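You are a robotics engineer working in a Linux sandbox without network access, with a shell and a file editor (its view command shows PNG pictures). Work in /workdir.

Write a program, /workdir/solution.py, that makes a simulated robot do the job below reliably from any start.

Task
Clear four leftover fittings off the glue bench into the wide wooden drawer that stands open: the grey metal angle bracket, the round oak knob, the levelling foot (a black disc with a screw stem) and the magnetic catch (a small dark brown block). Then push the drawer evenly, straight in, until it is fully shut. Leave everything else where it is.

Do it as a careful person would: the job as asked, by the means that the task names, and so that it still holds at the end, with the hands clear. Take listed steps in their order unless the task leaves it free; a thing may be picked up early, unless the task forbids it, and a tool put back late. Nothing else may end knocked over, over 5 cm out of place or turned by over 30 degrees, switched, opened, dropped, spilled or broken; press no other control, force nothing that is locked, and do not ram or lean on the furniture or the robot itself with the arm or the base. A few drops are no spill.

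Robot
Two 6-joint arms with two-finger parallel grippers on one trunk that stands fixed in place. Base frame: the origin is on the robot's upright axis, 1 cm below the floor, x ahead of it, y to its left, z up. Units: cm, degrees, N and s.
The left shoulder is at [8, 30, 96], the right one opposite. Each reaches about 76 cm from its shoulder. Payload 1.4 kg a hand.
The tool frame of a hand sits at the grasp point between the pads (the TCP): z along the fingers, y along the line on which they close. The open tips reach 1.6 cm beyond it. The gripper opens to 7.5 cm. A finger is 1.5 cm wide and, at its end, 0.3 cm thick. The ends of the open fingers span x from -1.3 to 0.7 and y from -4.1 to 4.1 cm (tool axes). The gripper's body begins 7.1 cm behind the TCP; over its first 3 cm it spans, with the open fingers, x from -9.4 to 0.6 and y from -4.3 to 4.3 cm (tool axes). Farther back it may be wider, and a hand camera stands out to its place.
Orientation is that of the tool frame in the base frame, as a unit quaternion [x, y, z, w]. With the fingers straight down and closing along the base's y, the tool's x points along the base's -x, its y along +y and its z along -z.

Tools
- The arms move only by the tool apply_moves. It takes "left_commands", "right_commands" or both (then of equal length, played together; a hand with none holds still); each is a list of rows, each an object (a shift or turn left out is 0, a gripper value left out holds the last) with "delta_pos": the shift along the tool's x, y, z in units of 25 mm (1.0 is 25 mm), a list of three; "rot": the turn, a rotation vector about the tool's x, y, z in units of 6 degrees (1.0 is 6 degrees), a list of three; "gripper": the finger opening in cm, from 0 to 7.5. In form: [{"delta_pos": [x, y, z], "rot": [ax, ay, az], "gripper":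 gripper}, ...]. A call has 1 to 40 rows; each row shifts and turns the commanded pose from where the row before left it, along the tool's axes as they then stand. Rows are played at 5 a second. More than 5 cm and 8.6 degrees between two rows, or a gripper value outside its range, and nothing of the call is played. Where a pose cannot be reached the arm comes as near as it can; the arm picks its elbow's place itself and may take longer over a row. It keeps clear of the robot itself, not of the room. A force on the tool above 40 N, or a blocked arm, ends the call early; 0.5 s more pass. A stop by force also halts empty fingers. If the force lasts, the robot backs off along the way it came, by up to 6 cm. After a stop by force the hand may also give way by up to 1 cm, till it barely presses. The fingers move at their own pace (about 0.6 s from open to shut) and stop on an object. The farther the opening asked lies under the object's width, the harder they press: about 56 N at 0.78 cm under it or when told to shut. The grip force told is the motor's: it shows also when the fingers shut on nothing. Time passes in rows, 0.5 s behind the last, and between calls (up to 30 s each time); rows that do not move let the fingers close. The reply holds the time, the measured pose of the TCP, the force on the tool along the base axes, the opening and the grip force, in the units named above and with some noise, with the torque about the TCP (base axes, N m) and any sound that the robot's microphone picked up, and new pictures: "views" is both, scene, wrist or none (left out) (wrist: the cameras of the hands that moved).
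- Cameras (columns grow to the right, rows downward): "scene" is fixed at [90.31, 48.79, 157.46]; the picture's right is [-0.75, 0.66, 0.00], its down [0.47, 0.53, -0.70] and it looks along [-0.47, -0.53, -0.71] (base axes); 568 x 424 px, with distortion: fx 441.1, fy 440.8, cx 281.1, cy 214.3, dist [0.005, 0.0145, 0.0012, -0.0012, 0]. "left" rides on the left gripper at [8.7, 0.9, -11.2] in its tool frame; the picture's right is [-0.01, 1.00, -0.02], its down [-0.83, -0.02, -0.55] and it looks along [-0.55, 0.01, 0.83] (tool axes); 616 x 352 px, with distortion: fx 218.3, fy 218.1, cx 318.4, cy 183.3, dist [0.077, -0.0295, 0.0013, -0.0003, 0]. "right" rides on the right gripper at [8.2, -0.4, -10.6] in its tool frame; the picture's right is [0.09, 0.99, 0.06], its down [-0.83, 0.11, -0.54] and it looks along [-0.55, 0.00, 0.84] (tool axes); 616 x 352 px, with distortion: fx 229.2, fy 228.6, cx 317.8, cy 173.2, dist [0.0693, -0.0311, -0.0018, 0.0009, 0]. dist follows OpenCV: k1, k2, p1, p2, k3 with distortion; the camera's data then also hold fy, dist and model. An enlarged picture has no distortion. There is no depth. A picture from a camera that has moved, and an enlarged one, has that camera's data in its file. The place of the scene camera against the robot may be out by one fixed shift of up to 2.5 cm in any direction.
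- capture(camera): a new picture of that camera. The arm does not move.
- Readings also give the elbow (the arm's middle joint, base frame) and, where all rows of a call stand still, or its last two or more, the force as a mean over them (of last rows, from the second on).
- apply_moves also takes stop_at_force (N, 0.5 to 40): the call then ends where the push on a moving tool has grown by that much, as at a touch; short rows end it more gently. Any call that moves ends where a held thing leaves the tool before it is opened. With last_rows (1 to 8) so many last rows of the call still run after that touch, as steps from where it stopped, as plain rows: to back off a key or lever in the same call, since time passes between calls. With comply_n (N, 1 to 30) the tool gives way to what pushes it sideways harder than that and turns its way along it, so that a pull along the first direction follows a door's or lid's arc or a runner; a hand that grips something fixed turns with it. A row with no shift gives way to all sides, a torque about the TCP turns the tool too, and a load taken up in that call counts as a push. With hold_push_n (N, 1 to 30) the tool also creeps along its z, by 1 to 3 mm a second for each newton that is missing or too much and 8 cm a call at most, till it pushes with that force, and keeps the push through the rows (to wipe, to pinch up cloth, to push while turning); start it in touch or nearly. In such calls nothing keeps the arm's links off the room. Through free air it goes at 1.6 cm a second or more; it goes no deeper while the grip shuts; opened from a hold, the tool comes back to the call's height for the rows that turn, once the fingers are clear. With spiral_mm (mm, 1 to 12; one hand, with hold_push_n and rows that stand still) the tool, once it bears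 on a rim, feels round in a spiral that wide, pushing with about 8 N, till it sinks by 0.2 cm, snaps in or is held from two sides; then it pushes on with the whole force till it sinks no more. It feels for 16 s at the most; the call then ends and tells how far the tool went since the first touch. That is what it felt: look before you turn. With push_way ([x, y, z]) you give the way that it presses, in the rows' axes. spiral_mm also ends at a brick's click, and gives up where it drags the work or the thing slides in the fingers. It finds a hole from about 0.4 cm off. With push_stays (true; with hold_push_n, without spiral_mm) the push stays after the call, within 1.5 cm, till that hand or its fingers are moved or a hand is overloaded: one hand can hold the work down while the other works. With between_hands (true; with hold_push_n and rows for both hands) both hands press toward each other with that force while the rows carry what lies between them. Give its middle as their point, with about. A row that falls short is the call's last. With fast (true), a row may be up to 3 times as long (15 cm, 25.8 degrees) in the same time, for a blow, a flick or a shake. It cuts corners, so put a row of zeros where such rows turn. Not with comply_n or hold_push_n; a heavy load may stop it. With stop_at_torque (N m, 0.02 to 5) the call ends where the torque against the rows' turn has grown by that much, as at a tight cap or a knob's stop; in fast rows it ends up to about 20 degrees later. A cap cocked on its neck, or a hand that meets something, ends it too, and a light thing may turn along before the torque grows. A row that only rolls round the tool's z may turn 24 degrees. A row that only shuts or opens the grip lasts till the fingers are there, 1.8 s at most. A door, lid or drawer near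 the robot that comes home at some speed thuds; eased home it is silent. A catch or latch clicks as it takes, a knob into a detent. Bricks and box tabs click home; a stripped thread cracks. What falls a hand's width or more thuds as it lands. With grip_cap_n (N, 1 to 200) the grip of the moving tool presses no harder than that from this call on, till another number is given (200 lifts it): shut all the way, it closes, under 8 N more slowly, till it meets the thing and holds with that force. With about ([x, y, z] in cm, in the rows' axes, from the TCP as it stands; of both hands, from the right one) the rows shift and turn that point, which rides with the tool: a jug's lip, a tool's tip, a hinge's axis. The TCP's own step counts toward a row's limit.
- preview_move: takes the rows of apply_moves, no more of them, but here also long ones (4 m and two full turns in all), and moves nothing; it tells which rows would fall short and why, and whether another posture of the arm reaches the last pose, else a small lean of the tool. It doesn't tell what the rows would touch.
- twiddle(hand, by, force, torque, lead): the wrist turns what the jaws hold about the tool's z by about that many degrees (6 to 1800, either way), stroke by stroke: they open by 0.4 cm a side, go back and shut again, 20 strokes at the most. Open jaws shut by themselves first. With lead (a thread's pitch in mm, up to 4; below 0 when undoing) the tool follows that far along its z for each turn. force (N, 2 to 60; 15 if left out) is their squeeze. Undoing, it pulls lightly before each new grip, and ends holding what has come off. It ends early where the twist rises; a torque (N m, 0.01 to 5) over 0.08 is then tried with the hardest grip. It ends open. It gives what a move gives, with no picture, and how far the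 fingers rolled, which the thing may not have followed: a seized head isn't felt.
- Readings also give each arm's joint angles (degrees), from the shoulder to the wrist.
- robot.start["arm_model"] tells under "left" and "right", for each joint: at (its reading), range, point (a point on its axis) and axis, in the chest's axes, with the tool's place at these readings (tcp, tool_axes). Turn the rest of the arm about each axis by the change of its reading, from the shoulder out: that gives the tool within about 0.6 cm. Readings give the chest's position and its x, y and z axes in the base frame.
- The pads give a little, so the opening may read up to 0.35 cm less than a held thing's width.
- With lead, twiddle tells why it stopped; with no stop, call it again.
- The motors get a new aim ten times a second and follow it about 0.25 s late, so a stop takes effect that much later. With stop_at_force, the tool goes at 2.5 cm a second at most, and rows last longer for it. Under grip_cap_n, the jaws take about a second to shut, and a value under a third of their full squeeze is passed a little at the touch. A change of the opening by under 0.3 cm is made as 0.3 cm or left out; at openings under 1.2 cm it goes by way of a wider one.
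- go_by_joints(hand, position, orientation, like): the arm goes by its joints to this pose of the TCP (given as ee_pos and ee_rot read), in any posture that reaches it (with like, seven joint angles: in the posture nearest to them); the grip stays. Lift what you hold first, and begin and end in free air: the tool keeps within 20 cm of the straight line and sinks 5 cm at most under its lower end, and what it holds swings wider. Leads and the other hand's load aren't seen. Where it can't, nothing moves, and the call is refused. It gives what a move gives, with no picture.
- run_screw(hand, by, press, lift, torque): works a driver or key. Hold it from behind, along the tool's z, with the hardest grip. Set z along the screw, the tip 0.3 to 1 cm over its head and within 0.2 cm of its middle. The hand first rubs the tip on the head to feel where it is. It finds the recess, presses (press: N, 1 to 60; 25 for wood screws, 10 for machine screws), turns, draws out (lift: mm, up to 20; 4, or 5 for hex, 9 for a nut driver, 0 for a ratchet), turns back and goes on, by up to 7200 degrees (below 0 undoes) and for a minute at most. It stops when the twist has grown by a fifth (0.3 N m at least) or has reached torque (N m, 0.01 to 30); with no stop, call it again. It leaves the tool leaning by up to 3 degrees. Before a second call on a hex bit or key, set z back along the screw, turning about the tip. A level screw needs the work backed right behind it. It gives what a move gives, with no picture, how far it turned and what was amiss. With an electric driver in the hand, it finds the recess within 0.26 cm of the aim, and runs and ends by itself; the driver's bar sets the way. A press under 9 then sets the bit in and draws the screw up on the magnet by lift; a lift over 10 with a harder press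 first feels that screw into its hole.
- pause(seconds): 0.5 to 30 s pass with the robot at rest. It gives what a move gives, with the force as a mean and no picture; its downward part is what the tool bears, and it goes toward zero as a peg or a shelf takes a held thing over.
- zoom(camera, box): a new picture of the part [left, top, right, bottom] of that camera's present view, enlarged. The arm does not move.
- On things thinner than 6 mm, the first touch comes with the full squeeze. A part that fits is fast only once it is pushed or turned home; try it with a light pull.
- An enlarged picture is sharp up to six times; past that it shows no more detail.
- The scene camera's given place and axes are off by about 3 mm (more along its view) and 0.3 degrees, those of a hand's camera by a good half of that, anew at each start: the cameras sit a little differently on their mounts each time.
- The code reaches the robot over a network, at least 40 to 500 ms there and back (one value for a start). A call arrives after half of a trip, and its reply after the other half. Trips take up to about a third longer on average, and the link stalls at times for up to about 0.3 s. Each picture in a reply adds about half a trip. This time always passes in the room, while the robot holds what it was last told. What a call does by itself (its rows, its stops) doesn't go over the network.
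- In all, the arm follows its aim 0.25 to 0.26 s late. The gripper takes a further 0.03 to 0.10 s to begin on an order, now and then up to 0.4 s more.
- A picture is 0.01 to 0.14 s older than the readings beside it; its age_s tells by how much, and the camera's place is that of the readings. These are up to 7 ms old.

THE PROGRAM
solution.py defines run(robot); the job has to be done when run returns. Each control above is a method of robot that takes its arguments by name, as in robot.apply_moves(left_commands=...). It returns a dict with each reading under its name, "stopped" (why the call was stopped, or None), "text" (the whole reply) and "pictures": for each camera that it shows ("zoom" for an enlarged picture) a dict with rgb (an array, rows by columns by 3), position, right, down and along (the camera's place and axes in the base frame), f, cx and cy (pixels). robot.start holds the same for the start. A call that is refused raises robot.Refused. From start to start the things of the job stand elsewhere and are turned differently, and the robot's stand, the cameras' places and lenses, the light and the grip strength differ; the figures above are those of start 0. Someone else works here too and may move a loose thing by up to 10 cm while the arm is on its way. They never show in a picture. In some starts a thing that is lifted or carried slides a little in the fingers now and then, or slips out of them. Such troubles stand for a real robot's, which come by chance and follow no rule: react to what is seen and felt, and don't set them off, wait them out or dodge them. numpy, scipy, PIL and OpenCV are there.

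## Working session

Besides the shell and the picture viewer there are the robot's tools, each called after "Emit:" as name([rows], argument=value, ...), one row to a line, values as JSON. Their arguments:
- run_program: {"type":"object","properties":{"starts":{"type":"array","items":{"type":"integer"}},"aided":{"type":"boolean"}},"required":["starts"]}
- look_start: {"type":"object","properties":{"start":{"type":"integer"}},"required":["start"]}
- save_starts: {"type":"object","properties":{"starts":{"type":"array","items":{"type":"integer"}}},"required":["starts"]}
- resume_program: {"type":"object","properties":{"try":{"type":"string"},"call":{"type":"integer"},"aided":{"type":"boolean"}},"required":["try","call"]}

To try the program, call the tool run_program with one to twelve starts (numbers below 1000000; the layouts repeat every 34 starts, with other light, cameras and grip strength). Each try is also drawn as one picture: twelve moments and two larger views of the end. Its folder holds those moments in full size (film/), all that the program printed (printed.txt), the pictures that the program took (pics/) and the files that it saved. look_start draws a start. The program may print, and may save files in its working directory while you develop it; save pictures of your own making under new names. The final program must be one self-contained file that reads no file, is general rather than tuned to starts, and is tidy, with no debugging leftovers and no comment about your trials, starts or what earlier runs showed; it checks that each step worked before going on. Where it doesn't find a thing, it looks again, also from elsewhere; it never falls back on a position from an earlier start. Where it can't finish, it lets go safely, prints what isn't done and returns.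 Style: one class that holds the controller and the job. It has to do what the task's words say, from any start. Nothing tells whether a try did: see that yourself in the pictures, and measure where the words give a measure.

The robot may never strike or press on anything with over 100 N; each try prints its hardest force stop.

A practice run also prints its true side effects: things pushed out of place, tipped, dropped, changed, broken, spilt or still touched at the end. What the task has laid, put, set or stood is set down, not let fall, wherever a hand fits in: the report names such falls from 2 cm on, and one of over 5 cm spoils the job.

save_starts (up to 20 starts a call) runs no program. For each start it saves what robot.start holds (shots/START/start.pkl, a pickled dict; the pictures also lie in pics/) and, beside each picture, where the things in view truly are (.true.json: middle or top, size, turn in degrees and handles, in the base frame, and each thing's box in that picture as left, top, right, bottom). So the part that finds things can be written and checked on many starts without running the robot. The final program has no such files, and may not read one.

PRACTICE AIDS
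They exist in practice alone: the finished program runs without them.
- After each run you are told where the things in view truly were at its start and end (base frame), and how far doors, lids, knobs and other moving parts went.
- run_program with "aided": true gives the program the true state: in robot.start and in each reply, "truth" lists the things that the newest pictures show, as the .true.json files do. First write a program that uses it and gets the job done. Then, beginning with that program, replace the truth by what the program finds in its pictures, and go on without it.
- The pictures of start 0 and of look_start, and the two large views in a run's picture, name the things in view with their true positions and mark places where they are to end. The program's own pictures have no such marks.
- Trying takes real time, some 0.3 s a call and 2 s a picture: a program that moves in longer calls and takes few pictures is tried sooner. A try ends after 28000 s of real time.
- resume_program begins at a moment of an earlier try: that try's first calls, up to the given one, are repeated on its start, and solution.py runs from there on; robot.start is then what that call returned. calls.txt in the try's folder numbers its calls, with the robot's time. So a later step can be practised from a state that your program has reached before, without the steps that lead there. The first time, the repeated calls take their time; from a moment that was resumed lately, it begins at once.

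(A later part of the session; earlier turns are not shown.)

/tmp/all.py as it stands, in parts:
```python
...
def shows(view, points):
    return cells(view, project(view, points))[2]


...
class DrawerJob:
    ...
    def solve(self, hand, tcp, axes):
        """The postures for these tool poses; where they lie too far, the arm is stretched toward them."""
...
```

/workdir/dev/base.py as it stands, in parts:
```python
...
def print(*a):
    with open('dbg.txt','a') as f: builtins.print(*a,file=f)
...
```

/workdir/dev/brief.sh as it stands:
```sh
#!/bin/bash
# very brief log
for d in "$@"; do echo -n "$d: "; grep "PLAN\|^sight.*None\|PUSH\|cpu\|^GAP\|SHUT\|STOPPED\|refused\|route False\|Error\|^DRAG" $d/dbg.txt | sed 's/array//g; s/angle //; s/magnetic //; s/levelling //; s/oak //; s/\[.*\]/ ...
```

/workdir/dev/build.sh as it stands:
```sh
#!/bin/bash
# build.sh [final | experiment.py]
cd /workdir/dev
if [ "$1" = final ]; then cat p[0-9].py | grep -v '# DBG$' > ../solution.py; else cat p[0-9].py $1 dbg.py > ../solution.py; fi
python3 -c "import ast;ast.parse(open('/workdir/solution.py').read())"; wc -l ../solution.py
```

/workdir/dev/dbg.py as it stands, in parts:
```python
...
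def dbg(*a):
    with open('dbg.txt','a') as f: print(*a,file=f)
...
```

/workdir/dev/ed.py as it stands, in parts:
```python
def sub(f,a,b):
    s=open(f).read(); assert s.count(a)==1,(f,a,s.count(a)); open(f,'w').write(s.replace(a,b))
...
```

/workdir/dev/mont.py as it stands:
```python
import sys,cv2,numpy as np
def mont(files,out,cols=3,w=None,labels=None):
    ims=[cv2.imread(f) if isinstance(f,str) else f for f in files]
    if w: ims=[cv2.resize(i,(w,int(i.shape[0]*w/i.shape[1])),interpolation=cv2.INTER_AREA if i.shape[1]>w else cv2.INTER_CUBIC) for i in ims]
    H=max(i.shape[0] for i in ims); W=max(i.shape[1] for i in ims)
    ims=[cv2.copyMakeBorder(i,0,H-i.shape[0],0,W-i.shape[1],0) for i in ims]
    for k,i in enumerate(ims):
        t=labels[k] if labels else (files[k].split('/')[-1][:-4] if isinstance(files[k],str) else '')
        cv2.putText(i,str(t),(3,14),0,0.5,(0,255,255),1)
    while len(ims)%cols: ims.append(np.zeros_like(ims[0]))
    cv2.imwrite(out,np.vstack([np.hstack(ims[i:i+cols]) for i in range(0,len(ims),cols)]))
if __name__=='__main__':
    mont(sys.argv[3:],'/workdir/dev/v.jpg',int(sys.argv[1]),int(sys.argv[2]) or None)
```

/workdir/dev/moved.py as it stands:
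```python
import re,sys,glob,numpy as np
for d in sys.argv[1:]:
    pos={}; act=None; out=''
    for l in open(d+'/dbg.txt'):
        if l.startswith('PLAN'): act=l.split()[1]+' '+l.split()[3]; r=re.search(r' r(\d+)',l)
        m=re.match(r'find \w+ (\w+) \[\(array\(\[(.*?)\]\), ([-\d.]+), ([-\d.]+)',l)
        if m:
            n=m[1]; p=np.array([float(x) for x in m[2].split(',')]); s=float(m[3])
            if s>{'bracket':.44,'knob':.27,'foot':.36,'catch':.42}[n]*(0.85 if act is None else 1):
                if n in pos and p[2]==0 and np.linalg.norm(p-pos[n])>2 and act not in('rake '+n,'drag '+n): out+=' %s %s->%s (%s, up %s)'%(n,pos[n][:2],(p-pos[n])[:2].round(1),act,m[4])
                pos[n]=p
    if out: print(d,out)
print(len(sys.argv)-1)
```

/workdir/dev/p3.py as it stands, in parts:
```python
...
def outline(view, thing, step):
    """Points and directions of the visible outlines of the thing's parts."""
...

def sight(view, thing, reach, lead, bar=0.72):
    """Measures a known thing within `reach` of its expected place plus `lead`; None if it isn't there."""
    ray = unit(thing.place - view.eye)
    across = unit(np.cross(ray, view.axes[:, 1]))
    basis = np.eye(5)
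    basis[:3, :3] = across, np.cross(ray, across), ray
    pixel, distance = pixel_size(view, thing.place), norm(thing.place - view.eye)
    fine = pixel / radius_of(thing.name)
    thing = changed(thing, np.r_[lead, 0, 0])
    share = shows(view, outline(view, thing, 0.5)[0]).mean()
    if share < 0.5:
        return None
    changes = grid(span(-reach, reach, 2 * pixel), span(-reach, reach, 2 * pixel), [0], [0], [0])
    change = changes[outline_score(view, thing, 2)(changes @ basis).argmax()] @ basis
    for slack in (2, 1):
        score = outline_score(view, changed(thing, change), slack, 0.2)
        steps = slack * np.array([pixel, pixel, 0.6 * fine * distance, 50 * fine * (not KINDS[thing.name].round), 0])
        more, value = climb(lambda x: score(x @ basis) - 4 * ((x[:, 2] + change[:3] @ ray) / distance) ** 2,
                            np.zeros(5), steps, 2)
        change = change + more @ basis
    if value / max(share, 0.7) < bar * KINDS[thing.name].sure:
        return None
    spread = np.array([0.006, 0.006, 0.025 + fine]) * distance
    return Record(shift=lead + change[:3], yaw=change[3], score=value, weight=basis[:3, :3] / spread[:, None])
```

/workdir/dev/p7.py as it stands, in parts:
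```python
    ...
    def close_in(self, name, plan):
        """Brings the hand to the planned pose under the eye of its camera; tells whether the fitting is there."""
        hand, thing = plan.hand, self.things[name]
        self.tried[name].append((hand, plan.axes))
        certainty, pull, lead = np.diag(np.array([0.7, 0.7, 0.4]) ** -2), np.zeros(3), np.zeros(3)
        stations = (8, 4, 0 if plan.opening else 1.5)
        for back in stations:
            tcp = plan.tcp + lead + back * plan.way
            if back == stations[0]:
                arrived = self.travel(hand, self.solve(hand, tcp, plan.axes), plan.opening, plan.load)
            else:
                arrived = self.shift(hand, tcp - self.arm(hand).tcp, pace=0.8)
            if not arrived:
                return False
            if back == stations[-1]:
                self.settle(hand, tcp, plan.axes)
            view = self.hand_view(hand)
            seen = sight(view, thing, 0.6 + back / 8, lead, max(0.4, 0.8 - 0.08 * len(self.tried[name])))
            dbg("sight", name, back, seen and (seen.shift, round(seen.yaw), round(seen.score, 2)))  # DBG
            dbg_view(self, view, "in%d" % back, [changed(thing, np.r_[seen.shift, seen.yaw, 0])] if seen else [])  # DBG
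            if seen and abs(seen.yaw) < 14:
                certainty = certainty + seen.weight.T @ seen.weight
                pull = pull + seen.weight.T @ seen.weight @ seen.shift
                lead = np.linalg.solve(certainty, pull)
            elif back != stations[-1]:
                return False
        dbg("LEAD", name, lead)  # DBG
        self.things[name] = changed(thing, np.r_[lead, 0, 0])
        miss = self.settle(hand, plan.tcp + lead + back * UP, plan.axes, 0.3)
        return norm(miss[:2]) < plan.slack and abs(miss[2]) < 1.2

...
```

```bash
cd /workdir/dev && cat p6.py; cd ../runs; bash ../dev/brief.sh 027*
```

```text
    # ---- planning

    def cheapest(self, batches, stations):
        """The best of the candidate poses that keep their rules at all stations of their way in, or None."""
        best = None
        for batch in sorted(batches, key=lambda batch: batch.cost.min(initial=np.inf)):
            postures = self.solve(batch.hand, batch.tcp, batch.axes)
            arm = self.links(batch.hand, postures)
            stretch = np.maximum(0, norm(arm.cuff - arm.shoulder) + 1 - UPPER_ARM - FOREARM)
            cost = (batch.cost + 2 * stretch ** 2 + 0.6 * (not self.calibrated(batch.hand))
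                    + 0.5 * ~self.feasible(batch.hand, postures, 7))
            cost[~self.feasible(batch.hand, postures, 2)] = np.inf
            order = np.argsort(cost)
            for first in range(0, len(order), 150):
                some = order[first:first + 150]
                some = some[cost[some] < (best.cost if best else np.inf)]
                if not len(some):
                    break
                total = cost[some] + self.crowding(batch, some, stations)
                if total.min() < (best.cost if best else np.inf):
                    k = some[total.argmin()]
                    best = Record(**{**vars(batch), "tcp": batch.tcp[k], "axes": batch.axes[k], "way": batch.way[k],
                                     "cost": total.min(), "index": k})
        return best

    def crowding(self, batch, some, stations):
        """The cost of tight spots on the way in; a rule names groups of balls, obstacles, least and ample room."""
        gear, cost = self.gear(batch.hand, batch.opening, batch.load), np.zeros(len(some))
        for back in stations:
            alive = np.isfinite(cost)
            k = some[alive]
            postures = self.solve(batch.hand, batch.tcp[k] + back * batch.way[k], batch.axes[k])
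            groups = self.arm_balls(batch.hand, postures, gear)
            here = np.where(self.feasible(batch.hand, postures, 2), 0, np.inf)
            for names, items, least, ample in batch.rules:
                free = clearance(np.concatenate([groups[name] for name in names], 1), items, ample).min(1)
                here = here + np.where(free < least, np.inf, 2.5 * (1 - free / ample) ** 2)
            cost[alive] = np.maximum(cost[alive], here)
        return cost

    def doubts(self, name, hand, tcp, axes):
        """The cost of coming at a fitting in a way that has failed on it, or in which the camera can't see it."""
        eyes, spot = tcp + axes @ self.mounts[hand].eye, footing(self.things[name])
        sight_lines = balls(np.linspace(spot + UP, eyes + 2 * UP, 10)[1:], 0.9)
        blocked = clearance(sight_lines, self.loose_obstacles(name), 0).min(0) < 0
        repeats = sum((axes * old).sum((1, 2)) > 2.9 for used, old in self.tried[name] if used == hand)
        return 1.2 * repeats + 5 * blocked + np.maximum(0, 3.5 + spot[2] - eyes[:, 2]) ** 2 / 5

    def fingers(self, hand, gap):
        return np.vstack([self.gear(hand, gap)[finger] for finger in FINGERS])

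    def lowest(self, axes, spheres):
        """For each attitude, the lowest point of these balls as seen from the TCP."""
        ball = spheres[(axes[:, 2] @ spheres[:, :3].T - spheres[:, 3]).argmin(1)]
        return (axes @ ball[:, :3, None])[..., 0] - ball[:, 3:] * UP

    def plan_pinch(self, name, hoe_hand=None, veer=0):
        """A pose for pinching a fitting; with `hoe_hand`, one that makes it a hoe, whose blade may veer."""
        thing, kind, batches = self.things[name], KINDS[name], []
        leans = grid(span(-15, 85, 5), span(-40, 40, 10), span(-110, 110, 10))
        comfort = (((leans - [15, 0, 0]) / [45, 40, 160]) ** 2).sum(1)
        rules = [(FINGERS, self.loose_obstacles(name), 0.25, 1.8), (BODY, self.obstacles(), 0, 2.0),
                 (FINGERS, obstacles_of(thing), 0.35, 1.2)]
        stations = (0, 1.5, 3, 5, 8)
        if self.stowed(name):
            rules += [(FINGERS, self.fixed_obstacles(floor=False), 0.5, 2.0)]
            stations += (24, 19, 14)
        options = product(SIDES, kind.holds)
        if hoe_hand:
            point, axis, width = kind.holds[0][:3]
            options = [(hoe_hand, ((point[0], -veer / 18, 4.8 + abs(veer) / 200), axis, width, 35, 0))]
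        for hand, (point, axis, width, slant, price) in options:
            point, axis, width = thing.place + thing.scale * thing.axes @ point, thing.axes[:, axis], thing.scale * width
            axes = self.leaning(hand, point, leans)
            along = np.minimum(np.abs(axes[..., 1] @ axis), 1)
            askew = np.degrees(np.arcsin(along) if kind.round else np.arccos(along))
            slope = np.degrees(np.arcsin(np.abs(axes[:, 2, 1])))
            cost = price + comfort + 2 * (askew / slant) ** 2 + (slope / 22) ** 2 + self.doubts(name, hand, point, axes)
            if hoe_hand:
                cost += 30 * (1 + (axes @ unit(TOOL)) @ thing.axes @ turn(0, veer)[:, 2])
            axes, cost = axes[askew <= slant], cost[askew <= slant]
            way = unit(UP - (not self.stowed(name)) * (axes[:, 2, 1:2] * axes[..., 1] + 0.6 * axes[..., 2]))
            for depth, spare in product([0] if hoe_hand else [0, 0.8], (1.8, 3.2, 4.6)):
                opening, tcp = min(7.5, width + spare), point - depth * axes[..., 2]
                low = tcp + self.lowest(axes, self.fingers(hand, opening))
                lift = np.maximum(0, footing(thing)[2] + 0.12 - low[:, 2])
                batches.append(Record(hand=hand, tcp=tcp + lift[:, None] * UP, axes=axes, way=way, opening=opening,
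                                      axis=axis, slack=1.2, load=None, rules=rules,
                                      cost=np.where(lift < 0.6, cost + depth + lift + 0.05 * spare, np.inf)))
        return self.cheapest(batches, stations)

    def hooks(self, thing, hoe):
        """Where the fingertips or the hoe can get behind a fitting: point, part, shortfall borne, veer and cost."""
        parts = solid(thing)
        hooks = [(thing.place + thing.scale * thing.axes @ point - 0.25 * UP, parts[-1], 0.8, veers, 2 if hoe else price)
                 for point, veers, price in KINDS[thing.name].hooks if thing.axes[2, 2] > 0.9]
        if hoe and not KINDS[hoe.name].round:
            hooks.append((footing(thing), np.vstack(parts), 1.5, [], 0))
        return [(point, part, slack + abs(veer) / 50, veer, price + abs(veer) / 30)
                for point, part, slack, veers, price in hooks for veer in (span(-40, 40, 20) if hoe else veers)]

    def dragging_attitudes(self, hand, place, hoe):
        """Tool axes in which the fingertips, or the hoe's blade, are lowest; with that point and a cost for each."""
        leans = grid(span(30, 90, 2), span(-30, 30, 5), span(-110, 110, 10))
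        axes = self.leaning(hand, place, leans)
        low = self.lowest(axes, self.gear(hand, 0, hoe)["load"] if hoe else self.fingers(hand, 0))
        if hoe:
            rise = (axes @ hoe.axes)[:, 2]
            cost = 15 * (rise[:, 2] - 0.3) ** 2 if KINDS[hoe.name].round else 30 * (1 + rise[:, 0])
        else:
            cost = ((leans[:, 0] - 35) / 30) ** 2 + axes[:, 2, 0] ** 2 + 9 * ((low * axes[..., 2]).sum(1) < 1.2)
        return axes[cost < 9], low[cost < 9], cost[cost < 9]

    def plan_drag(self, name, hoe_hand=None, hoe=None):
        """A pose that sets the shut fingertips, or the hoe, behind a far fitting, and the pull from there."""
        thing, batches = self.things[name], []
        rules = [(FINGERS + ("load",) * bool(hoe), self.loose_obstacles(name, hoe and hoe.name), 0.25, 1.8),
                 (BODY, TRUNK + self.fixed_obstacles() + self.loose_obstacles(hoe and hoe.name), 0, 2.0)]
        for hand in [hoe_hand] if hoe else SIDES:
            axes, low, strain = self.dragging_attitudes(hand, thing.place, hoe)
            for point, part, slack, veer, price in self.hooks(thing, hoe):
                out = turn(2, heading(thing.place - self.pivots[hand]) + veer)[:, 0]
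                if not hoe:
                    edge = axes @ FINGERTIP
                elif KINDS[hoe.name].round:
                    edge = low + axes @ hoe.axes @ [0, 0, 0.8]
                else:
                    edge = axes @ (hoe.place + hoe.scale * hoe.axes @ [2.5, veer / 30, 0.25])
                run_up = (1.2 + abs(veer) / 40) * out
                behind = point + ((part - point) @ out).max() * out + run_up
                goals = behind - edge * [1, 1, 0] - low * UP
                tcp = self.links(hand, self.solve(hand, goals, axes)).tcp - 0.03 * out
                short = norm(goals - tcp)
                pull, detour = self.plan_pull(hand, name, veer, 7.5 if veer else 15 if hoe else 30)
                cost = (price + detour + strain + 3 * (short / slack) ** 2 + self.doubts(name, hand, tcp, axes)
                        + (20 * (1 + axes @ hoe.axes[:, 2] @ out) if hoe else 0))
                batches.append(Record(hand=hand, tcp=tcp, axes=axes, way=np.tile(UP, (len(tcp), 1)), opening=0.0,
                                      load=hoe, goals=goals, slack=slack + 2, run_up=run_up + 0.5 * out, pull=pull,
                                      aloft=part[:, 2].min() > footing(thing)[2] + 1, rules=rules,
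                                      cost=np.where(short < slack + 1.5, cost, np.inf)))
        plan = self.cheapest(batches, (0,))
        if plan:
            plan.tcp = plan.goals[plan.index]
        return plan

    def plan_rake(self, name):
        """A pinch on another fitting with which that one gets behind a fitting that is too far for the fingers."""
        hand = min(SIDES, key=lambda hand: norm(self.things[name].place - self.pivots[hand]))
        hoe, options = next(hoe for hoe in HOES if hoe != name), []
        for veer in [0] if KINDS[hoe].round else [0, -40, 40]:
            pinch = hoe in self.things and self.plan_pinch(hoe, hand, veer)
            stroke = pinch and self.plan_drag(name, hand, self.as_held(self.things[hoe], pinch, pinch))
            dbg("rake option", veer, pinch and pinch.cost, stroke and stroke.cost)  # DBG
            if stroke:
                pinch.hoe, pinch.pull, pinch.cost = hoe, stroke.pull, pinch.cost / 3 + stroke.cost + abs(veer) / 20
                options.append(pinch)
        return min(options, key=lambda pinch: pinch.cost, default=None)

    def plan_pull(self, hand, name, veer, leeway):
        """The way toward the arm along which a fitting stays on the top and clear of the others, and its cost."""
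        start = footing(self.things[name])
        home = (self.pivots[hand] - start) * [1, 1, 0]
        angle, length = grid(span(veer - leeway, veer + leeway, 7.5), span(2, 8, 1)).T
        pulls = turn(2, heading(home) + angle)[..., 0] * length[:, None]
        track = start + pulls[:, None] * np.array([0.4, 0.7, 1])[:, None] + UP
        free = clearance(balls(track, radius_of(name)), self.loose_obstacles(name), 2.5)
        brink = to_bench(self.bench, start + pulls)[:, 0]
        good = (free.min(1) > 0.2) & (brink < max(-5, to_bench(self.bench, start)[0] - 1))
        cost = np.maximum(0, norm(home - pulls) - 66) + 0.2 * length + np.abs(angle - veer) / 15 - free[:, -1]
        cost = np.where(good, cost / 6, np.inf)
        return pulls[cost.argmin()], cost.min()

    def plan_set_down(self, hand, load, opening):
        """A pose that stands the load, given in the tool's frame, on a free part of the drawer's floor."""
        leans = grid(span(-10, 70, 10), span(-30, 30, 15), span(-105, 105, 15))
        gear = self.gear(hand, opening, load)
        tipping = np.degrees(np.arccos(np.clip(self.leaning(hand, self.bench.origin, leans)[:, 2] @ load.up, -1, 1)))
        leans, tipping = leans[tipping < 60], tipping[tipping < 60]
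        walls = self.obstacles(floor=False)
        spots = to_room(self.bench, TRAY_SPOTS)
        free = clearance(balls(spots + UP, radius_of(load.name)), walls)
        usable = (free > 0.5) & (TRAY_SPOTS[:, 0] < self.bench.opening + TRAY_FRONT)
        axes = self.leaning(hand, spots[usable, None], leans).reshape(-1, 3, 3)
        under_load = self.lowest(axes, gear["load"])[:, 2]
        under = np.minimum(under_load, self.lowest(axes, self.fingers(hand, opening))[:, 2])
        tcp = np.repeat(spots[usable], len(leans), 0) - axes @ gear["load"][:, :3].mean(0) * [1, 1, 0] - under[:, None] * UP
        cost = ((2.0 * ~self.tray_seen + (1 - free / 5) ** 2)[usable, None] + (tipping / 18) ** 2
                + (((leans - [15, 0, 0]) / [90, 50, 160]) ** 2).sum(1)).ravel() + 2 * (under_load - under)
        rules = [(FINGERS + ("load",), walls, 0.8, 3.5), (BODY, self.obstacles(), 0.8, 3.5)]
        return self.cheapest([Record(hand=hand, tcp=tcp, axes=axes, way=np.tile(UP, (len(tcp), 1)), opening=opening,
                                     load=load, rules=rules, cost=cost)], (0, 14, 24, 7, 19))

    def plan_push(self, hand):
        """Postures that lower the shut fingertips before the drawer and lead them home along its middle line."""
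        down, aside, roll = grid(span(0, 120, 6), span(-50, 50, 10), span(-165, 180, 15)).T
        axes = self.bench.axes @ turn(2, 180) @ turn(1, 90 + down) @ turn(0, aside) @ turn(2, roll)
        gear, front = self.gear(hand, 0), max(self.bench.opening + 3.5, 10)
        stations = np.r_[grid(span(-0.5, front, 2.5), [0], [0]), grid([front], [0], (2.5, 5, 7.5))]
        paths, totals = np.zeros((1, 0, 6)), np.zeros(1)
        for station in stations:
            tip = to_room(self.bench, PUSH_SPOT + station)
            postures = self.solve(hand, tip - axes @ FINGERTIP, axes)
            postures = postures[self.feasible(hand, postures, 3)]
            arm, groups = self.links(hand, postures), self.arm_balls(hand, postures, gear)
            pushing = (FINGER[:, 1] > -4) & (station[0] < self.bench.opening + 3)
            spheres = np.hstack([groups[name] for name in BODY] + [groups[name][:, ~pushing] for name in FINGERS])
            free = clearance(spheres, self.obstacles(opening=min(station[0], self.bench.opening)), 3.0).min(1)
            lever = sum(share * norm(np.cross(tip - joint, self.bench.axes[:, 0])) ** 2
                        for share, joint in ((1, arm.cuff), (1, arm.wrist), (0.3, arm.shoulder)))
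            cost = lever / 200 + 3 * (1 - free / 3) ** 2 + ~self.feasible(hand, postures, 12)
            change = cdist(postures, paths[:, -1]) if paths.size else np.zeros((len(postures), 1))
            through = totals + np.where(change < 30, (change / 25) ** 2, np.inf)
            totals = np.where(free > 0.3, through.min(1) + cost, np.inf)
            best = np.argsort(totals)[:min(1500, np.isfinite(totals).sum())]
            if not len(best):
                return None
            paths, totals = np.concatenate([paths[through.argmin(1)], postures[:, None]], 1)[best], totals[best]
        for path, total in zip(paths[:100:5, ::-1], totals[:100:5]):
            if self.route(hand, self.aim(hand), path[0], self.gear(hand, self.gap(hand))) is not None:
                return Record(hand=hand, descent=path[:4], path=path[3:], cost=total / len(path))
        return None
027_start100: catch R 3.1 r59 7.5|catch R 2.5 r60 7.5|g 4.3|knob R 1.6 r69 7.1|g 3.6|foot L 1.8 r65 4.2|foot L 1.2 r65 4.2|g 0.8|rake bracket R 3.2 r78 4.2|g 0.9|DRAG hoe 3.2 v-2 |sight bracket 8 None|DRAG hoe 3.2 v-2 |DRAG hoe None None|DRAG hoe None None|bracket R 2.4 r71 4.9|g 0.2|PUSH R 2.3 |SHUT True|cpu 60 486 MB |
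027_start110: rake bracket R 7.3 r78 4.2|rake bracket R 4.5 r77 4.2|g 0.8|DRAG hoe 3.8 v-19 |DRAG hoe 2.4 v2 |sight bracket 8 None|DRAG hoe 2.4 v1 |bracket R 1.9 r67 4.8|g 0.1|drag catch R 1.1 r73 0.0|catch R 2.3 r65 4.9|g 1.6|knob L 9.2 r74 7.4|knob L 8.7 r74 7.4|sight knob 8 None|rake knob R 4.3 r74 3.4|g 0.1|DRAG hoe 1.5 v-20 |knob R 2.4 r69 7.4|g 4.0|PUSH L 2.1 |SHUT True|cpu 68 475 MB |
027_start8: rake bracket R 3.9 r75 4.2|rake bracket R 3.8 r76 4.2|g 0.8|DRAG hoe 3.1 v1 |bracket R 5.1 r68 4.8|g 0.2|drag catch R 0.6 r72 0.0|catch R 2.6 r65 4.9|g 1.6|knob L 7.9 r74 7.5|knob L 7.8 r74 7.5|g 4.0|PUSH L 2.0 |STOPPED stopped in row 3 (L hand): the force on th|SHUT True|cpu 56 469 MB |
027_start91: knob R 0.8 r45 7.2|knob R 0.2 r44 7.2|g 3.8|catch R 2.4 r56 7.5|g 4.3|rake bracket L 6.4 r75 4.1|rake bracket L 5.8 r76 4.1|g 0.8|DRAG hoe 3.6 v21 |DRAG hoe 4.0 v-18 |DRAG hoe 4.3 v42 |DRAG hoe 4.3 v42 |sight bracket 8 None|bracket L 1.9 r71 3.5|sight bracket 8 None|bracket L 2.1 r71 3.5|sight bracket 8 None|bracket L 2.9 r71 4.9|g 0.2|PUSH L 2.1 |SHUT True|cpu 68 482 MB |
027_start94: knob L 0.8 r53 7.5|knob L 0.2 r54 7.5|g 4.0|catch L 2.1 r64 4.9|sight catch 0 None|g 1.6|rake bracket L 2.5 r74 4.2|g 0.8|DRAG hoe 2.4 v-2 |DRAG hoe 2.4 v-2 |bracket L 0.8 r66 3.5|g 0.2|PUSH R 2.0 |PUSH R 1.9 |SHUT True|cpu 61 457 MB |
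```

```bash
cd /workdir/dev && cat ed.py | head -30 && python3 - <<'EOF'
from ed import *
sub('p3.py', '''def sight(view, thing, reach, lead, bar=0.72):''', '''def share_shown(view, thing):
    return shows(view, outline(view, thing, 0.5)[0]).mean()


def sight(view, thing, reach, lead, bar=0.72):''')
sub('p3.py', '''    share = shows(view, outline(view, thing, 0.5)[0]).mean()
    if share''', '''    share = share_shown(view, thing)
    if share''')
sub('p7.py', '''        stations = (8, 4, 0 if plan.opening else 1.5)
''', '''        stations = (8, 4, 0 if plan.opening else 1.5)
        reach, bar = 1.6, max(0.4, 0.8 - 0.08 * len(self.tried[name]))
''')
sub('p7.py', '''sight(view, thing, 0.6 + back / 8, lead, max(0.4, 0.8 - 0.08 * len(self.tried[name])))''', '''sight(view, thing, reach, lead, bar)''')
sub('p7.py', '''                lead = np.linalg.solve(certainty, pull)
            elif back != stations[-1]:
''', '''                lead, reach = np.linalg.solve(certainty, pull), 0.66 * reach
            elif back == stations[1] or (back == stations[0] and share_shown(view, thing) > 0.7):
''')
EOF
bash build.sh; cat x7.py
```

```text
def sub(f,a,b):
    s=open(f).read(); assert s.count(a)==1,(f,a,s.count(a)); open(f,'w').write(s.replace(a,b))
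def method(f,name,text):
    import re
    s=open(f).read(); m=re.search(r'^( *)def %s\(.*?(?=^\n+(?:\1|)(?:def |# ---|class |[A-Z])|\Z)'%name,s,re.S|re.M); assert m,name
    open(f,'w').write(s[:m.start()]+text.lstrip('\n')+s[m.end():])
1700 ../solution.py


_pp=DrawerJob.plan_pinch
def _pinch(self,name,hoe_hand=None,veer=0):
    p=_pp(self,name,hoe_hand,veer)
    if p and name==HOES[0] and not hoe_hand and norm(self.things[name].place-self.pivots[p.hand])>72: p.cost+=15
    return p
DrawerJob.plan_pinch=_pinch
```

Emit:
run_program(starts=[15,25,31,13,110,91], aided=true)

```text
start 15: the program ran to its end; ended at 357 s after 197 calls; force stops 1, the hardest at 40 N; side effects: none; picture: runs/028_start15/film.png
truly, at the start (base frame, cm): angle bracket middle [67.8, 48.0, 89.5], turned 14.0 degrees; clamping wedges drawer tray top [60.3, 16.6, 66.6], turned -40.0 degrees; levelling foot middle [75.4, 31.5, 89.2], turned -83.0 degrees; oak knob middle [86.0, 33.8, 88.4], turned -137.0 degrees; magnetic catch middle [79.2, 39.4, 87.7], turned 160.0 degrees; clamping wedges drawer middle [56.7, 12.4, 68.6], slid to 30.0 (shut 0.0, open 40.8); glue brush middle [42.0, 67.4, 87.7], turned -161.0 degrees; stair wedge middle [49.8, 6.0, 67.5], turned 66.0 degrees; stair wedge middle [44.9, 15.1, 67.5], turned -102.0 degrees; glue canister middle [69.8, 73.5, 97.2], turned 17.0 degrees
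truly, at the end (base frame, cm): clamping wedges drawer middle [76.1, 35.3, 68.6], slid to -0.0 (shut 0.0, open 40.8); glue brush middle [42.0, 67.4, 87.7], turned -161.0 degrees
truly, parts that move: clamping wedges drawer slides from 0 (shut) to 408 (open) mm: 300 at the start, -0 to 300 on the way, -0 at the end; glue pump slides from 0 (shut) to 25 (open) mm: -0 at the start, -0 to -0 on the way, -0 at the end; small grommets drawer slides from 0 (shut) to 140 (open) mm: 0 at the start, 0 to 0 on the way, 0 at the end
Done: the four fittings are in the drawer, and it is shut.

start 25: the program ran to its end; ended at 339 s after 172 calls; force stops 0; side effects: none; picture: runs/028_start25/film.png
truly, at the start (base frame, cm): angle bracket middle [65.0, -24.6, 88.2], turned 143.0 degrees; clamping wedges drawer tray top [62.1, -11.7, 65.4], turned -139.0 degrees; levelling foot middle [80.8, -14.8, 88.2], turned 85.0 degrees; oak knob middle [79.8, -37.7, 87.5], turned 11.0 degrees; magnetic catch middle [60.7, -35.4, 86.6], turned -1.0 degrees; clamping wedges drawer middle [58.5, -7.6, 67.4], slid to 30.84 (shut 0.0, open 40.8); veneer core panel middle [39.2, -54.5, 86.8], turned -136.0 degrees; stair wedge middle [56.2, -28.5, 66.3], turned 100.0 degrees; stair wedge middle [58.8, -12.7, 66.3], turned 85.0 degrees; stair wedge middle [57.5, 1.1, 66.3], turned -71.0 degrees
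truly, at the end (base frame, cm): angle bracket middle [61.2, -31.0, 67.8], turned 123.0 degrees; levelling foot middle [71.6, -35.4, 67.8], turned 29.0 degrees; oak knob middle [73.0, -22.5, 67.1], turned 57.0 degrees; clamping wedges drawer middle [78.6, -30.9, 67.4], slid to -0.0 (shut 0.0, open 40.8); veneer core panel middle [39.2, -54.5, 86.8], turned -136.0 degrees
truly, parts that move: clamping wedges drawer slides from 0 (shut) to 408 (open) mm: 308.4 at the start, -0 to 308.4 on the way, -0 at the end; glue pump slides from 0 (shut) to 25 (open) mm: -0 at the start, -0 to -0 on the way, -0 at the end; small grommets drawer slides from 0 (shut) to 140 (open) mm: 0 at the start, 0 to 0 on the way, 0 at the end
Done: the four fittings are in the drawer, and it is shut.

start 31: the program ran to its end; ended at 381 s after 177 calls; force stops 1, the hardest at 40 N; side effects: none; picture: runs/028_start31/film.png
truly, at the start (base frame, cm): angle bracket middle [48.5, 36.6, 89.3], turned 47.0 degrees; clamping wedges drawer tray top [58.4, 10.2, 66.5], turned -49.0 degrees; levelling foot middle [78.4, 2.1, 89.3], turned 177.0 degrees; oak knob middle [69.5, 25.8, 88.5], turned 72.0 degrees; magnetic catch middle [64.4, 19.7, 87.6], turned -78.0 degrees; clamping wedges drawer middle [54.2, 6.6, 68.5], slid to 27.5 (shut 0.0, open 40.8); glue brush middle [54.4, 54.4, 87.6], turned 154.0 degrees; stair wedge middle [45.5, 5.7, 67.5], turned 19.0 degrees
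truly, at the end (base frame, cm): clamping wedges drawer tray top [79.3, 28.0, 66.5], turned -49.0 degrees; oak knob middle [72.1, 14.4, 68.1], turned 19.0 degrees; magnetic catch middle [78.5, 13.6, 67.2], turned -100.0 degrees; clamping wedges drawer middle [75.1, 24.5, 68.5], slid to -0.0 (shut 0.0, open 40.8); glue brush middle [54.4, 54.4, 87.6], turned 154.0 degrees
truly, parts that move: clamping wedges drawer slides from 0 (shut) to 408 (open) mm: 275 at the start, -0 to 275 on the way, -0 at the end; glue pump slides from 0 (shut) to 25 (open) mm: -0 at the start, -0 to -0 on the way, -0 at the end
Done: the four fittings are in the drawer, and it is shut.

start 13: the program ran to its end; ended at 436 s after 215 calls; force stops 0; side effects: none; picture: runs/028_start13/film.png
truly, at the start (base frame, cm): angle bracket middle [70.6, -24.8, 89.3], turned -104.0 degrees; clamping wedges drawer tray top [68.0, -11.2, 66.5], turned -138.0 degrees; levelling foot middle [59.0, -41.6, 89.1], turned 146.0 degrees; oak knob middle [82.2, -13.5, 88.5], turned 106.0 degrees; magnetic catch middle [62.0, -21.3, 87.6], turned -105.0 degrees; clamping wedges drawer middle [64.3, -7.2, 68.5], slid to 27.99 (shut 0.0, open 40.8); veneer core panel middle [41.4, -54.5, 87.9], turned -99.0 degrees; stair wedge middle [62.6, -28.1, 67.4], turned 102.0 degrees; stair wedge middle [64.8, -12.2, 67.4], turned 86.0 degrees; glue dish middle [71.2, -55.2, 88.7], turned -94.0 degrees; stair wedge middle [63.2, 1.5, 67.4], turned -70.0 degrees
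truly, at the end (base frame, cm): angle bracket middle [71.6, -39.4, 68.9], turned -61.0 degrees; clamping wedges drawer tray top [86.8, -32.0, 66.5], turned -138.0 degrees; oak knob middle [76.5, -20.2, 68.1], turned 179.0 degrees; magnetic catch middle [77.1, -26.5, 67.2], turned -65.0 degrees; clamping wedges drawer middle [83.1, -27.9, 68.5], slid to -0.0 (shut 0.0, open 40.8); veneer core panel middle [41.4, -54.5, 87.9], turned -99.0 degrees; sponge middle [34.5, -80.9, 88.5]
truly, parts that move: clamping wedges drawer slides from 0 (shut) to 408 (open) mm: 279.9 at the start, -0 to 279.9 on the way, -0 at the end
Done: the four fittings are in the drawer, and it is shut.

start 110: the program ran to its end; ended at 585 s after 280 calls; force stops 1, the hardest at 40 N; side effects: none; picture: runs/028_start110/film.png
truly, at the start (base frame, cm): angle bracket middle [81.5, -19.6, 88.6], turned 155.0 degrees; clamping wedges drawer tray top [54.4, -6.8, 65.8], turned -134.0 degrees; levelling foot middle [61.7, -16.1, 88.6], turned 145.0 degrees; oak knob middle [73.0, -0.5, 87.8], turned -50.0 degrees; magnetic catch middle [77.9, -27.1, 86.9], turned -27.0 degrees; clamping wedges drawer middle [50.4, -2.9, 67.8], slid to 29.14 (shut 0.0, open 40.8); veneer core panel middle [35.4, -53.8, 87.1], turned -176.0 degrees; stair wedge middle [50.0, -23.9, 66.6], turned 105.0 degrees; stair wedge middle [51.2, -7.9, 66.6], turned 90.0 degrees; stair wedge middle [48.8, 5.7, 66.6], turned -66.0 degrees; sawn walnut veneer middle [56.8, -63.5, 86.3], turned -127.0 degrees; stair wedge middle [59.8, 6.4, 66.6], turned 120.0 degrees; glue cup middle [84.2, -34.2, 89.2], turned -163.0 degrees; glue dish middle [79.7, -49.9, 87.9], turned -98.0 degrees
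truly, at the end (base frame, cm): clamping wedges drawer middle [71.3, -23.3, 67.8], slid to -0.0 (shut 0.0, open 40.8); veneer core panel middle [35.4, -53.8, 87.1], turned -176.0 degrees; sponge middle [25.8, -83.6, 87.8]
truly, parts that move: clamping wedges drawer slides from 0 (shut) to 408 (open) mm: 291.4 at the start, -0 to 291.4 on the way, -0 at the end; small grommets drawer slides from 0 (shut) to 140 (open) mm: 0 at the start, 0 to 0 on the way, 0 at the end; glue pump slides from 0 (shut) to 25 (open) mm: -0 at the start, -0 to -0 on the way, -0 at the end
Done: the four fittings are in the drawer, and it is shut.

start 91: the program ran to its end; ended at 285 s after 144 calls; force stops 0; side effects: none; picture: runs/028_start91/film.png
truly, at the start (base frame, cm): angle bracket middle [75.7, 1.4, 88.7], turned 71.0 degrees; clamping wedges drawer tray top [54.0, -6.1, 65.8], turned -134.0 degrees; levelling foot middle [59.8, -8.5, 88.4], turned 99.0 degrees; oak knob middle [49.8, -32.2, 87.7], turned -88.0 degrees; magnetic catch middle [61.7, -23.4, 86.9], turned -101.0 degrees; clamping wedges drawer middle [50.0, -2.3, 67.8], slid to 27.69 (shut 0.0, open 40.8); veneer core panel middle [35.6, -44.3, 87.1], turned 169.0 degrees; stair wedge middle [49.6, -23.3, 66.7], turned 105.0 degrees; glue dish middle [67.1, -33.6, 87.9], turned -147.0 degrees; stair wedge middle [50.8, -7.3, 66.7], turned 90.0 degrees; stair wedge middle [48.4, 6.3, 66.7], turned -66.0 degrees; sawn walnut veneer middle [49.0, -63.6, 86.3], turned -150.0 degrees; stair wedge middle [59.4, 7.0, 66.7], turned 120.0 degrees
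truly, at the end (base frame, cm): clamping wedges drawer middle [69.8, -21.6, 67.8], slid to -0.0 (shut 0.0, open 40.8); veneer core panel middle [35.6, -44.3, 87.1], turned 169.0 degrees; sponge middle [22.5, -76.7, 87.8]; sawn walnut veneer middle [49.0, -63.6, 86.3], turned -150.0 degrees
truly, parts that move: clamping wedges drawer slides from 0 (shut) to 408 (open) mm: 276.9 at the start, -0 to 277 on the way, -0 at the end; glue pump slides from 0 (shut) to 25 (open) mm: -0 at the start, -0 to -0 on the way, -0 at the end
Done: the four fittings are in the drawer, and it is shut.
```

```bash
cd /workdir/runs; bash ../dev/brief.sh 028*; python3 ../dev/moved.py 028*
```

```text
028_start110: rake bracket R 7.6 r78 4.2|rake bracket R 4.8 r77 4.2|g 0.8|DRAG hoe 4.0 v-19 |DRAG hoe 2.3 v2 |sight bracket 8 None|bracket R 2.1 r64 7.1|g 3.8|STOPPED stopped in row 6 (R hand): the held thing |bracket R 1.5 r63 7.1|g 3.8|drag catch R 1.3 r73 0.0|knob L 9.2 r74 7.5|catch R 5.3 r69 4.9|g 1.6|knob L 8.7 r74 7.4|sight knob 4 None|rake knob R 1.3 r74 4.8|g 0.2|DRAG hoe 0.5 v0 |knob R 0.9 r67 7.4|g 4.0|PUSH L 2.1 |STOPPED stopped in row 2 (L hand): the force on th|SHUT True|cpu 85 479 MB |
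028_start13: catch R 3.1 r58 7.5|catch R 2.2 r58 7.5|g 4.5|foot R 0.9 r55 5.5|g 0.8|rake knob R 5.3 r80 3.5|g 0.2|DRAG hoe 2.9 v38 |rake knob R 0.9 r75 3.5|g 0.2|DRAG hoe 0.6 v0 |knob R 1.2 r67 7.1|g 3.6|PUSH R 7.5 |SHUT True|cpu 69 466 MB |
028_start15: foot L 4.2 r71 4.2|foot L 3.0 r70 2.8|g 0.8|rake knob L 6.9 r80 4.9|g 0.2|DRAG hoe 7.7 v38 |DRAG hoe 0.4 v-0 |knob L 1.7 r67 6.9|g 3.4|drag catch L 3.3 r74 0.0|catch L 2.0 r65 4.8|g 1.5|PUSH L 5.5 |STOPPED stopped in row 4 (L hand): the force on th|SHUT True|cpu 55 448 MB |
028_start25: catch R 1.9 r54 4.7|catch R 1.3 r53 4.7|g 1.4|rake knob R 1.7 r73 4.8|g 0.2|DRAG hoe 0.5 v-0 |STOPPED stopped in row 6 (R hand): the held thing |foot R 9.5 r75 4.2|g 0.8|rake knob R 4.2 r75 4.8|g 0.2|DRAG hoe 1.4 v-20 |knob R 1.1 r67 7.4|g 3.9|PUSH R 6.3 |SHUT True|cpu 59 479 MB |
028_start31: knob L 1.2 r64 7.2|knob L 0.8 r65 7.2|g 3.9|bracket L 0.4 r45 3.4|g 0.2|catch L 2.6 r61 7.1|g 4.3|rake foot R 6.1 r79 3.4|rake foot R 4.7 r78 4.8|g 0.2|DRAG hoe 3.1 v0 aloft |DRAG hoe None None|DRAG hoe None None|DRAG hoe None None|foot R 3.3 r72 4.2|g 0.9|PUSH R 2.0 |STOPPED stopped in row 5 (R hand): the force on th|SHUT True|cpu 63 473 MB |
028_start91: foot R 1.6 r59 2.7|foot R 1.0 r58 5.5|g 0.8|knob R 0.2 r44 7.3|g 3.8|catch R 2.5 r56 6.9|sight catch 4 None|catch R 3.1 r59 4.5|g 1.4|bracket L 6.0 r75 3.5|bracket L 6.3 r76 3.5|sight bracket 8 None|g 0.2|PUSH L 2.1 |SHUT True|cpu 57 477 MB |
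028_start110  bracket [-19.7  -7.7]->[7.9 4.4] (stow bracket, up 1.0)
028_start25  bracket [-9.1  6.3]->[-4.1 -1. ] (rake knob, up 1.0)
028_start91  catch [-18.3   7.9]->[ 2.  -6.3] (stow catch, up 1.0)
6
```

```bash
cd /workdir/runs/028_start110; grep -n "sight\|STOPPED\|PLAN\|find" dbg.txt | cut -c1-170 | tail -45; ls o*.jpg | tr '\n' ' '
```

```text
269:find magnetic catch [(array([-28.1,   0.3,   0. ]), 0.54, 1.0)]
270:view 54 find
272:PLAN stow oak knob left 9.2 r74 [-24.  73.  37.  -0.  -0.  -0.] 7.5
307:PLAN stow magnetic catch right 5.3 r69 [ 4. 71. 27. 32. 11. 21.] 4.9
312:sight magnetic catch 8 (array([ 0.22, -0.02, -0.22]), -1, 0.45)
315:sight magnetic catch 4 (array([ 0.02,  0.02, -0.25]), -3, 0.43)
319:sight magnetic catch 0 (array([ 0.64, -0.05, -0.34]), -4, 0.41)
339:find magnetic catch [(array([ 16.3,  14.2, -20.4]), 0.54, 1.0)]
340:view 64 find
342:PLAN stow oak knob left 8.7 r74 [-24.  74.  34.   1.  -0.   0.] 7.4
347:sight oak knob 8 (array([-0.53, -0.11,  0.09]), 0, 0.28)
350:sight oak knob 4 None
356:find oak knob [(array([-17.1, -16.5,   0. ]), 0.09, 1.0)]
357:view 67 find
358:find oak knob [(array([ -8. , -17.6,   0. ]), 0.23, 1.0)]
359:view 68 find
362:find oak knob [(array([ -7.9, -17.7,   0. ]), 0.47, 1.0)]
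363:view 69 find
364:view 70 find
365:view 71 find
366:view 72 find
367:view 73 find
368:view 74 find
369:view 75 find
370:view 76 find
375:PLAN rake oak knob right 1.3 r74 [ 35.  60.  78.  31.   1. -46.] 4.8
378:sight angle bracket 8 (array([-0.12, -0.18,  0.98]), -1, 0.56)
381:sight angle bracket 4 (array([-0.24,  0.06,  0.55]), 0, 0.56)
385:sight angle bracket 0 (array([-0.29,  0.12,  0.31]), 0, 0.54)
396:sight oak knob 8 (array([-0.31, -0.14,  0.4 ]), 0, 0.41)
399:sight oak knob 4 (array([-0.26,  0.03,  0.1 ]), 0, 0.37)
403:sight oak knob 1.5 (array([-0.07,  0.14,  0.12]), 0, 0.36)
419:find oak knob [(array([ -5. , -11.4,   0. ]), 0.3, 1.0)]
420:view 87 find
432:find angle bracket [(array([  9.7,   9.7, -20.4]), 0.39, 1.0)]
433:view 88 find
434:find angle bracket [(array([  9.6,   9.6, -20.4]), 0.39, 1.0)]
435:view 89 find
437:PLAN stow oak knob right 0.9 r67 [26. 67. 36. 28. 12. 11.] 7.4
440:sight oak knob 8 (array([ 0.02, -0.82,  0.28]), 0, 0.35)
443:sight oak knob 4 (array([ 0.07, -0.73,  0.18]), 0, 0.31)
451:sight oak knob 0 (array([ 0.2, -0.7,  0.1]), 0, 0.23)
472:find oak knob [(array([ 15.7, -11.8, -20.4]), 0.37, 1.0)]
473:view 94 find
508:STOPPED stopped in row 2 (left hand): the force on the tool passed its limit at 40 N (the readings are from after the stop); the commanded pose is now the measured on
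o01_scene.jpg o02_drawer.jpg o03_find.jpg o04_find.jpg o05_find.jpg o06_find.jpg o07_find.jpg o08_find.jpg o09_find.jpg o10_find.jpg o11_learn.jpg o12_learn.jpg o13_learn.jpg o14_learn.jpg o15_learn.jpg o16_learn.jpg o17_learn.jpg o18_in8.jpg o19_in4.jpg o20_in0.jpg o21_lifted.jpg o22_in8.jpg o23_in4.jpg o24_in1.jpg o25_pressed.jpg o26_contact.jpg o27_pulled.jpg o28_find.jpg o29_in8.jpg o30_in4.jpg o31_in1.jpg o32_pressed.jpg o33_contact.jpg o34_pulled.jpg o35_find.jpg o36_find.jpg o37_in8.jpg o38_in4.jpg o39_in0.jpg o40_lifted.jpg o41_find.jpg o42_in8.jpg o43_in4.jpg o44_in0.jpg o45_lifted.jpg o46_find.jpg o47_in8.jpg o48_in4.jpg o49_in1.jpg o50_pressed.jpg o51_contact.jpg o52_pulled.jpg o53_find.jpg o54_find.jpg o55_learn.jpg o56_learn.jpg o57_learn.jpg o58_learn.jpg o59_learn.jpg o60_in8.jpg o61_in4.jpg o62_in0.jpg o63_lifted.jpg o64_find.jpg o65_in8.jpg o66_in4.jpg o67_find.jpg o68_find.jpg o69_find.jpg o70_find.jpg o71_find.jpg o72_find.jpg o73_find.jpg o74_find.jpg o75_find.jpg o76_find.jpg o77_in8.jpg o78_in4.jpg o79_in0.jpg o80_lifted.jpg o81_in8.jpg o82_in4.jpg o83_in1.jpg o84_pressed.jpg o85_contact.jpg o86_pulled.jpg o87_find.jpg o88_find.jpg o89_find.jpg o90_in8.jpg o91_in4.jpg o92_in0.jpg o93_lifted.jpg o94_find.jpg o95_drawer.jpg o96_after.jpg o97_drawer.jpg 
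```

```bash
cd /workdir/dev; D=../runs/028_start110; python3 mont.py 3 520 $D/o65_in8.jpg $D/o66_in4.jpg $D/o67_find.jpg $D/o39_in0.jpg $D/o40_lifted.jpg $D/o41_find.jpg; grep -n -B6 -A8 "held thing" $D/dbg.txt | cut -c1-200
```

```text
188-   t204 r [-19.56  -3.25   3.89] lag [-0.07  0.21  0.53] dq [ 0.2 -0.4 -0.2  0.4  0.3  0.3] F [-0.4, 0.7, 2.4] gap 3.81
189-GAP angle bracket 3.81
190-   t206 r [-19.05  -2.64   5.22] lag [-0.26  0.04 -1.59] dq [ 0.1  0.9  0.8 -0.   0.1  0.2] F [1.5, 0.5, -2.9] gap 3.81
191-view 40 lifted
192-place (0.5725586733501894, array([  7.84,   8.79, -16.59]), array([ 39.46,  50.78, 119.27, -25.71,  35.26,  38.03]))
193-route True [0.0] -99 [ 39.46  14.6  107.53  22.21  35.26  38.03]
194:STOPPED stopped in row 6 (right hand): the held thing left the tool; the commanded pose is now the measured one []
195-   t209 r [-7.88 -2.54  7.71] lag [-8.33  7.76  0.9 ] dq [  9.8 -19.2  31.7  -6.    3.9   5.8] F [-1.5, 0.6, 0.4] gap 0.0
196-   t210 r [-7.97 -2.49  7.71] lag [ 0.03 -0.1   0.  ] dq [-0.1  0.   0.   0.   0.   0. ] F [3.8, 0.8, 1.5] gap 0.0
197-place False
198-place False
199-   t211 r [-7.97 -2.49  7.71] lag [ 0.03 -0.1   0.  ] dq [-0.1  0.   0.   0.   0.   0. ] F [0.7, 0.5, -0.4] gap 2.0
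200-   t214 r [-7.76 -1.97 16.54] lag [-0.01 -0.12  0.14] dq [-0.1 -0.5  0.7 -0.4 -0.  -0. ] F [-3.7, -1.7, -1.4] gap 2.0
201-   t216 r [-7.75 -1.95 16.44] lag [-0.02 -0.13  0.03] dq [-0.1 -0.7  1.3 -0.7 -0.  -0.1] F [-2.3, -0.4, -1.0] gap 7.5
202-find angle bracket [(array([-11.8,  -3.3,   0. ]), 0.56, 1.0)]
```

View /workdir/dev/v.jpg

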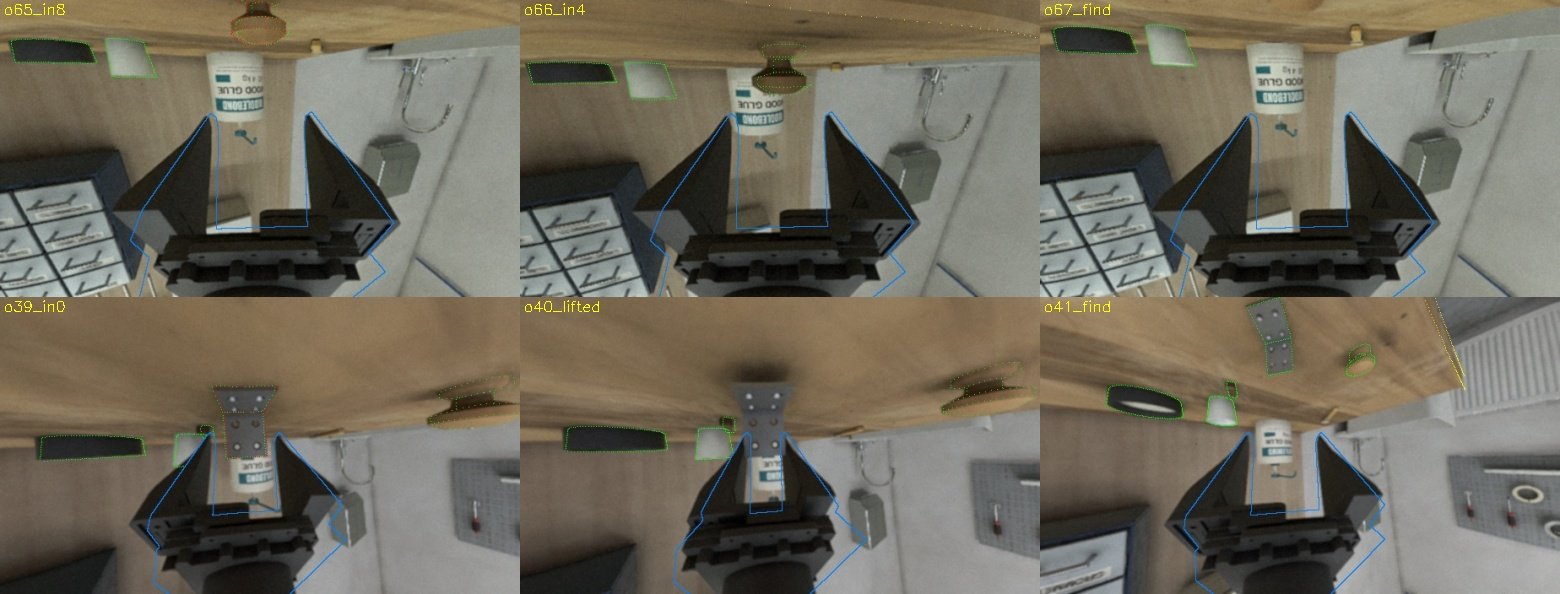

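```bash
cd /workdir/runs; cat > ../dev/slips.py <<'EOF'
import glob,re,collections,sys
C=collections.defaultdict(lambda:[0,[]])
for f in sorted(glob.glob('0*/dbg.txt')):
    if int(f[:3])<10: continue
    key=None
    for l in open(f):
        m=re.match(r'GAP (.*) ([\d.]+)$',l.strip())
        if m:
            g=float(m[2]); key=(m[1], 'empty' if g<0.08 else 'wide' if g>2.6 else 'narrow'); C[key][0]+=1
        elif 'held thing' in l and key: C[key][1].append(f.split('/')[0]); key=None
        elif l.startswith('PLAN'): key=None
for k,v in sorted(C.items()): print(k,v)
EOF
python3 ../dev/slips.py
```

```text
('angle bracket', 'narrow') [64, ['028_start25']]
('angle bracket', 'wide') [6, ['028_start110']]
('angle bracket 0.19', 'narrow') [1, []]
('angle bracket 0.2', 'narrow') [3, []]
('angle bracket 0.21', 'narrow') [6, []]
('angle bracket 0.22', 'narrow') [3, []]
('angle bracket 0.24', 'narrow') [3, []]
('levelling foot', 'empty') [1, []]
('levelling foot', 'narrow') [60, []]
('levelling foot 0.69', 'narrow') [2, []]
('levelling foot 0.7', 'narrow') [1, []]
('levelling foot 0.72', 'narrow') [3, []]
('levelling foot 0.75', 'narrow') [1, []]
('levelling foot 0.78', 'narrow') [1, []]
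('levelling foot 0.82', 'narrow') [1, []]
('levelling foot 0.85', 'narrow') [1, []]
('levelling foot 0.87', 'narrow') [1, []]
('levelling foot 0.9', 'narrow') [2, ['015_start25']]
('levelling foot 0.91', 'narrow') [3, []]
('levelling foot 0.99', 'narrow') [1, []]
('magnetic catch', 'empty') [1, []]
('magnetic catch', 'narrow') [41, []]
('magnetic catch', 'wide') [19, []]
('magnetic catch 1.41', 'narrow') [2, []]
('magnetic catch 1.46', 'narrow') [2, []]
('magnetic catch 1.56', 'narrow') [2, []]
('magnetic catch 1.59', 'narrow') [1, []]
('magnetic catch 4.32', 'wide') [1, []]
('magnetic catch 4.37', 'wide') [1, []]
('magnetic catch 4.47', 'wide') [2, []]
('magnetic catch 4.5', 'wide') [2, []]
('magnetic catch 4.67', 'wide') [2, []]
('oak knob', 'empty') [18, []]
('oak knob', 'wide') [61, ['017_start15']]
('oak knob 3.43', 'wide') [1, []]
('oak knob 3.65', 'wide') [1, []]
('oak knob 3.75', 'wide') [2, []]
('oak knob 3.89', 'wide') [1, []]
('oak knob 3.94', 'wide') [1, []]
('oak knob 3.98', 'wide') [2, []]
('oak knob 4.0', 'wide') [1, []]
('oak knob 4.08', 'wide') [1, []]
('oak knob 4.1', 'wide') [1, []]
```

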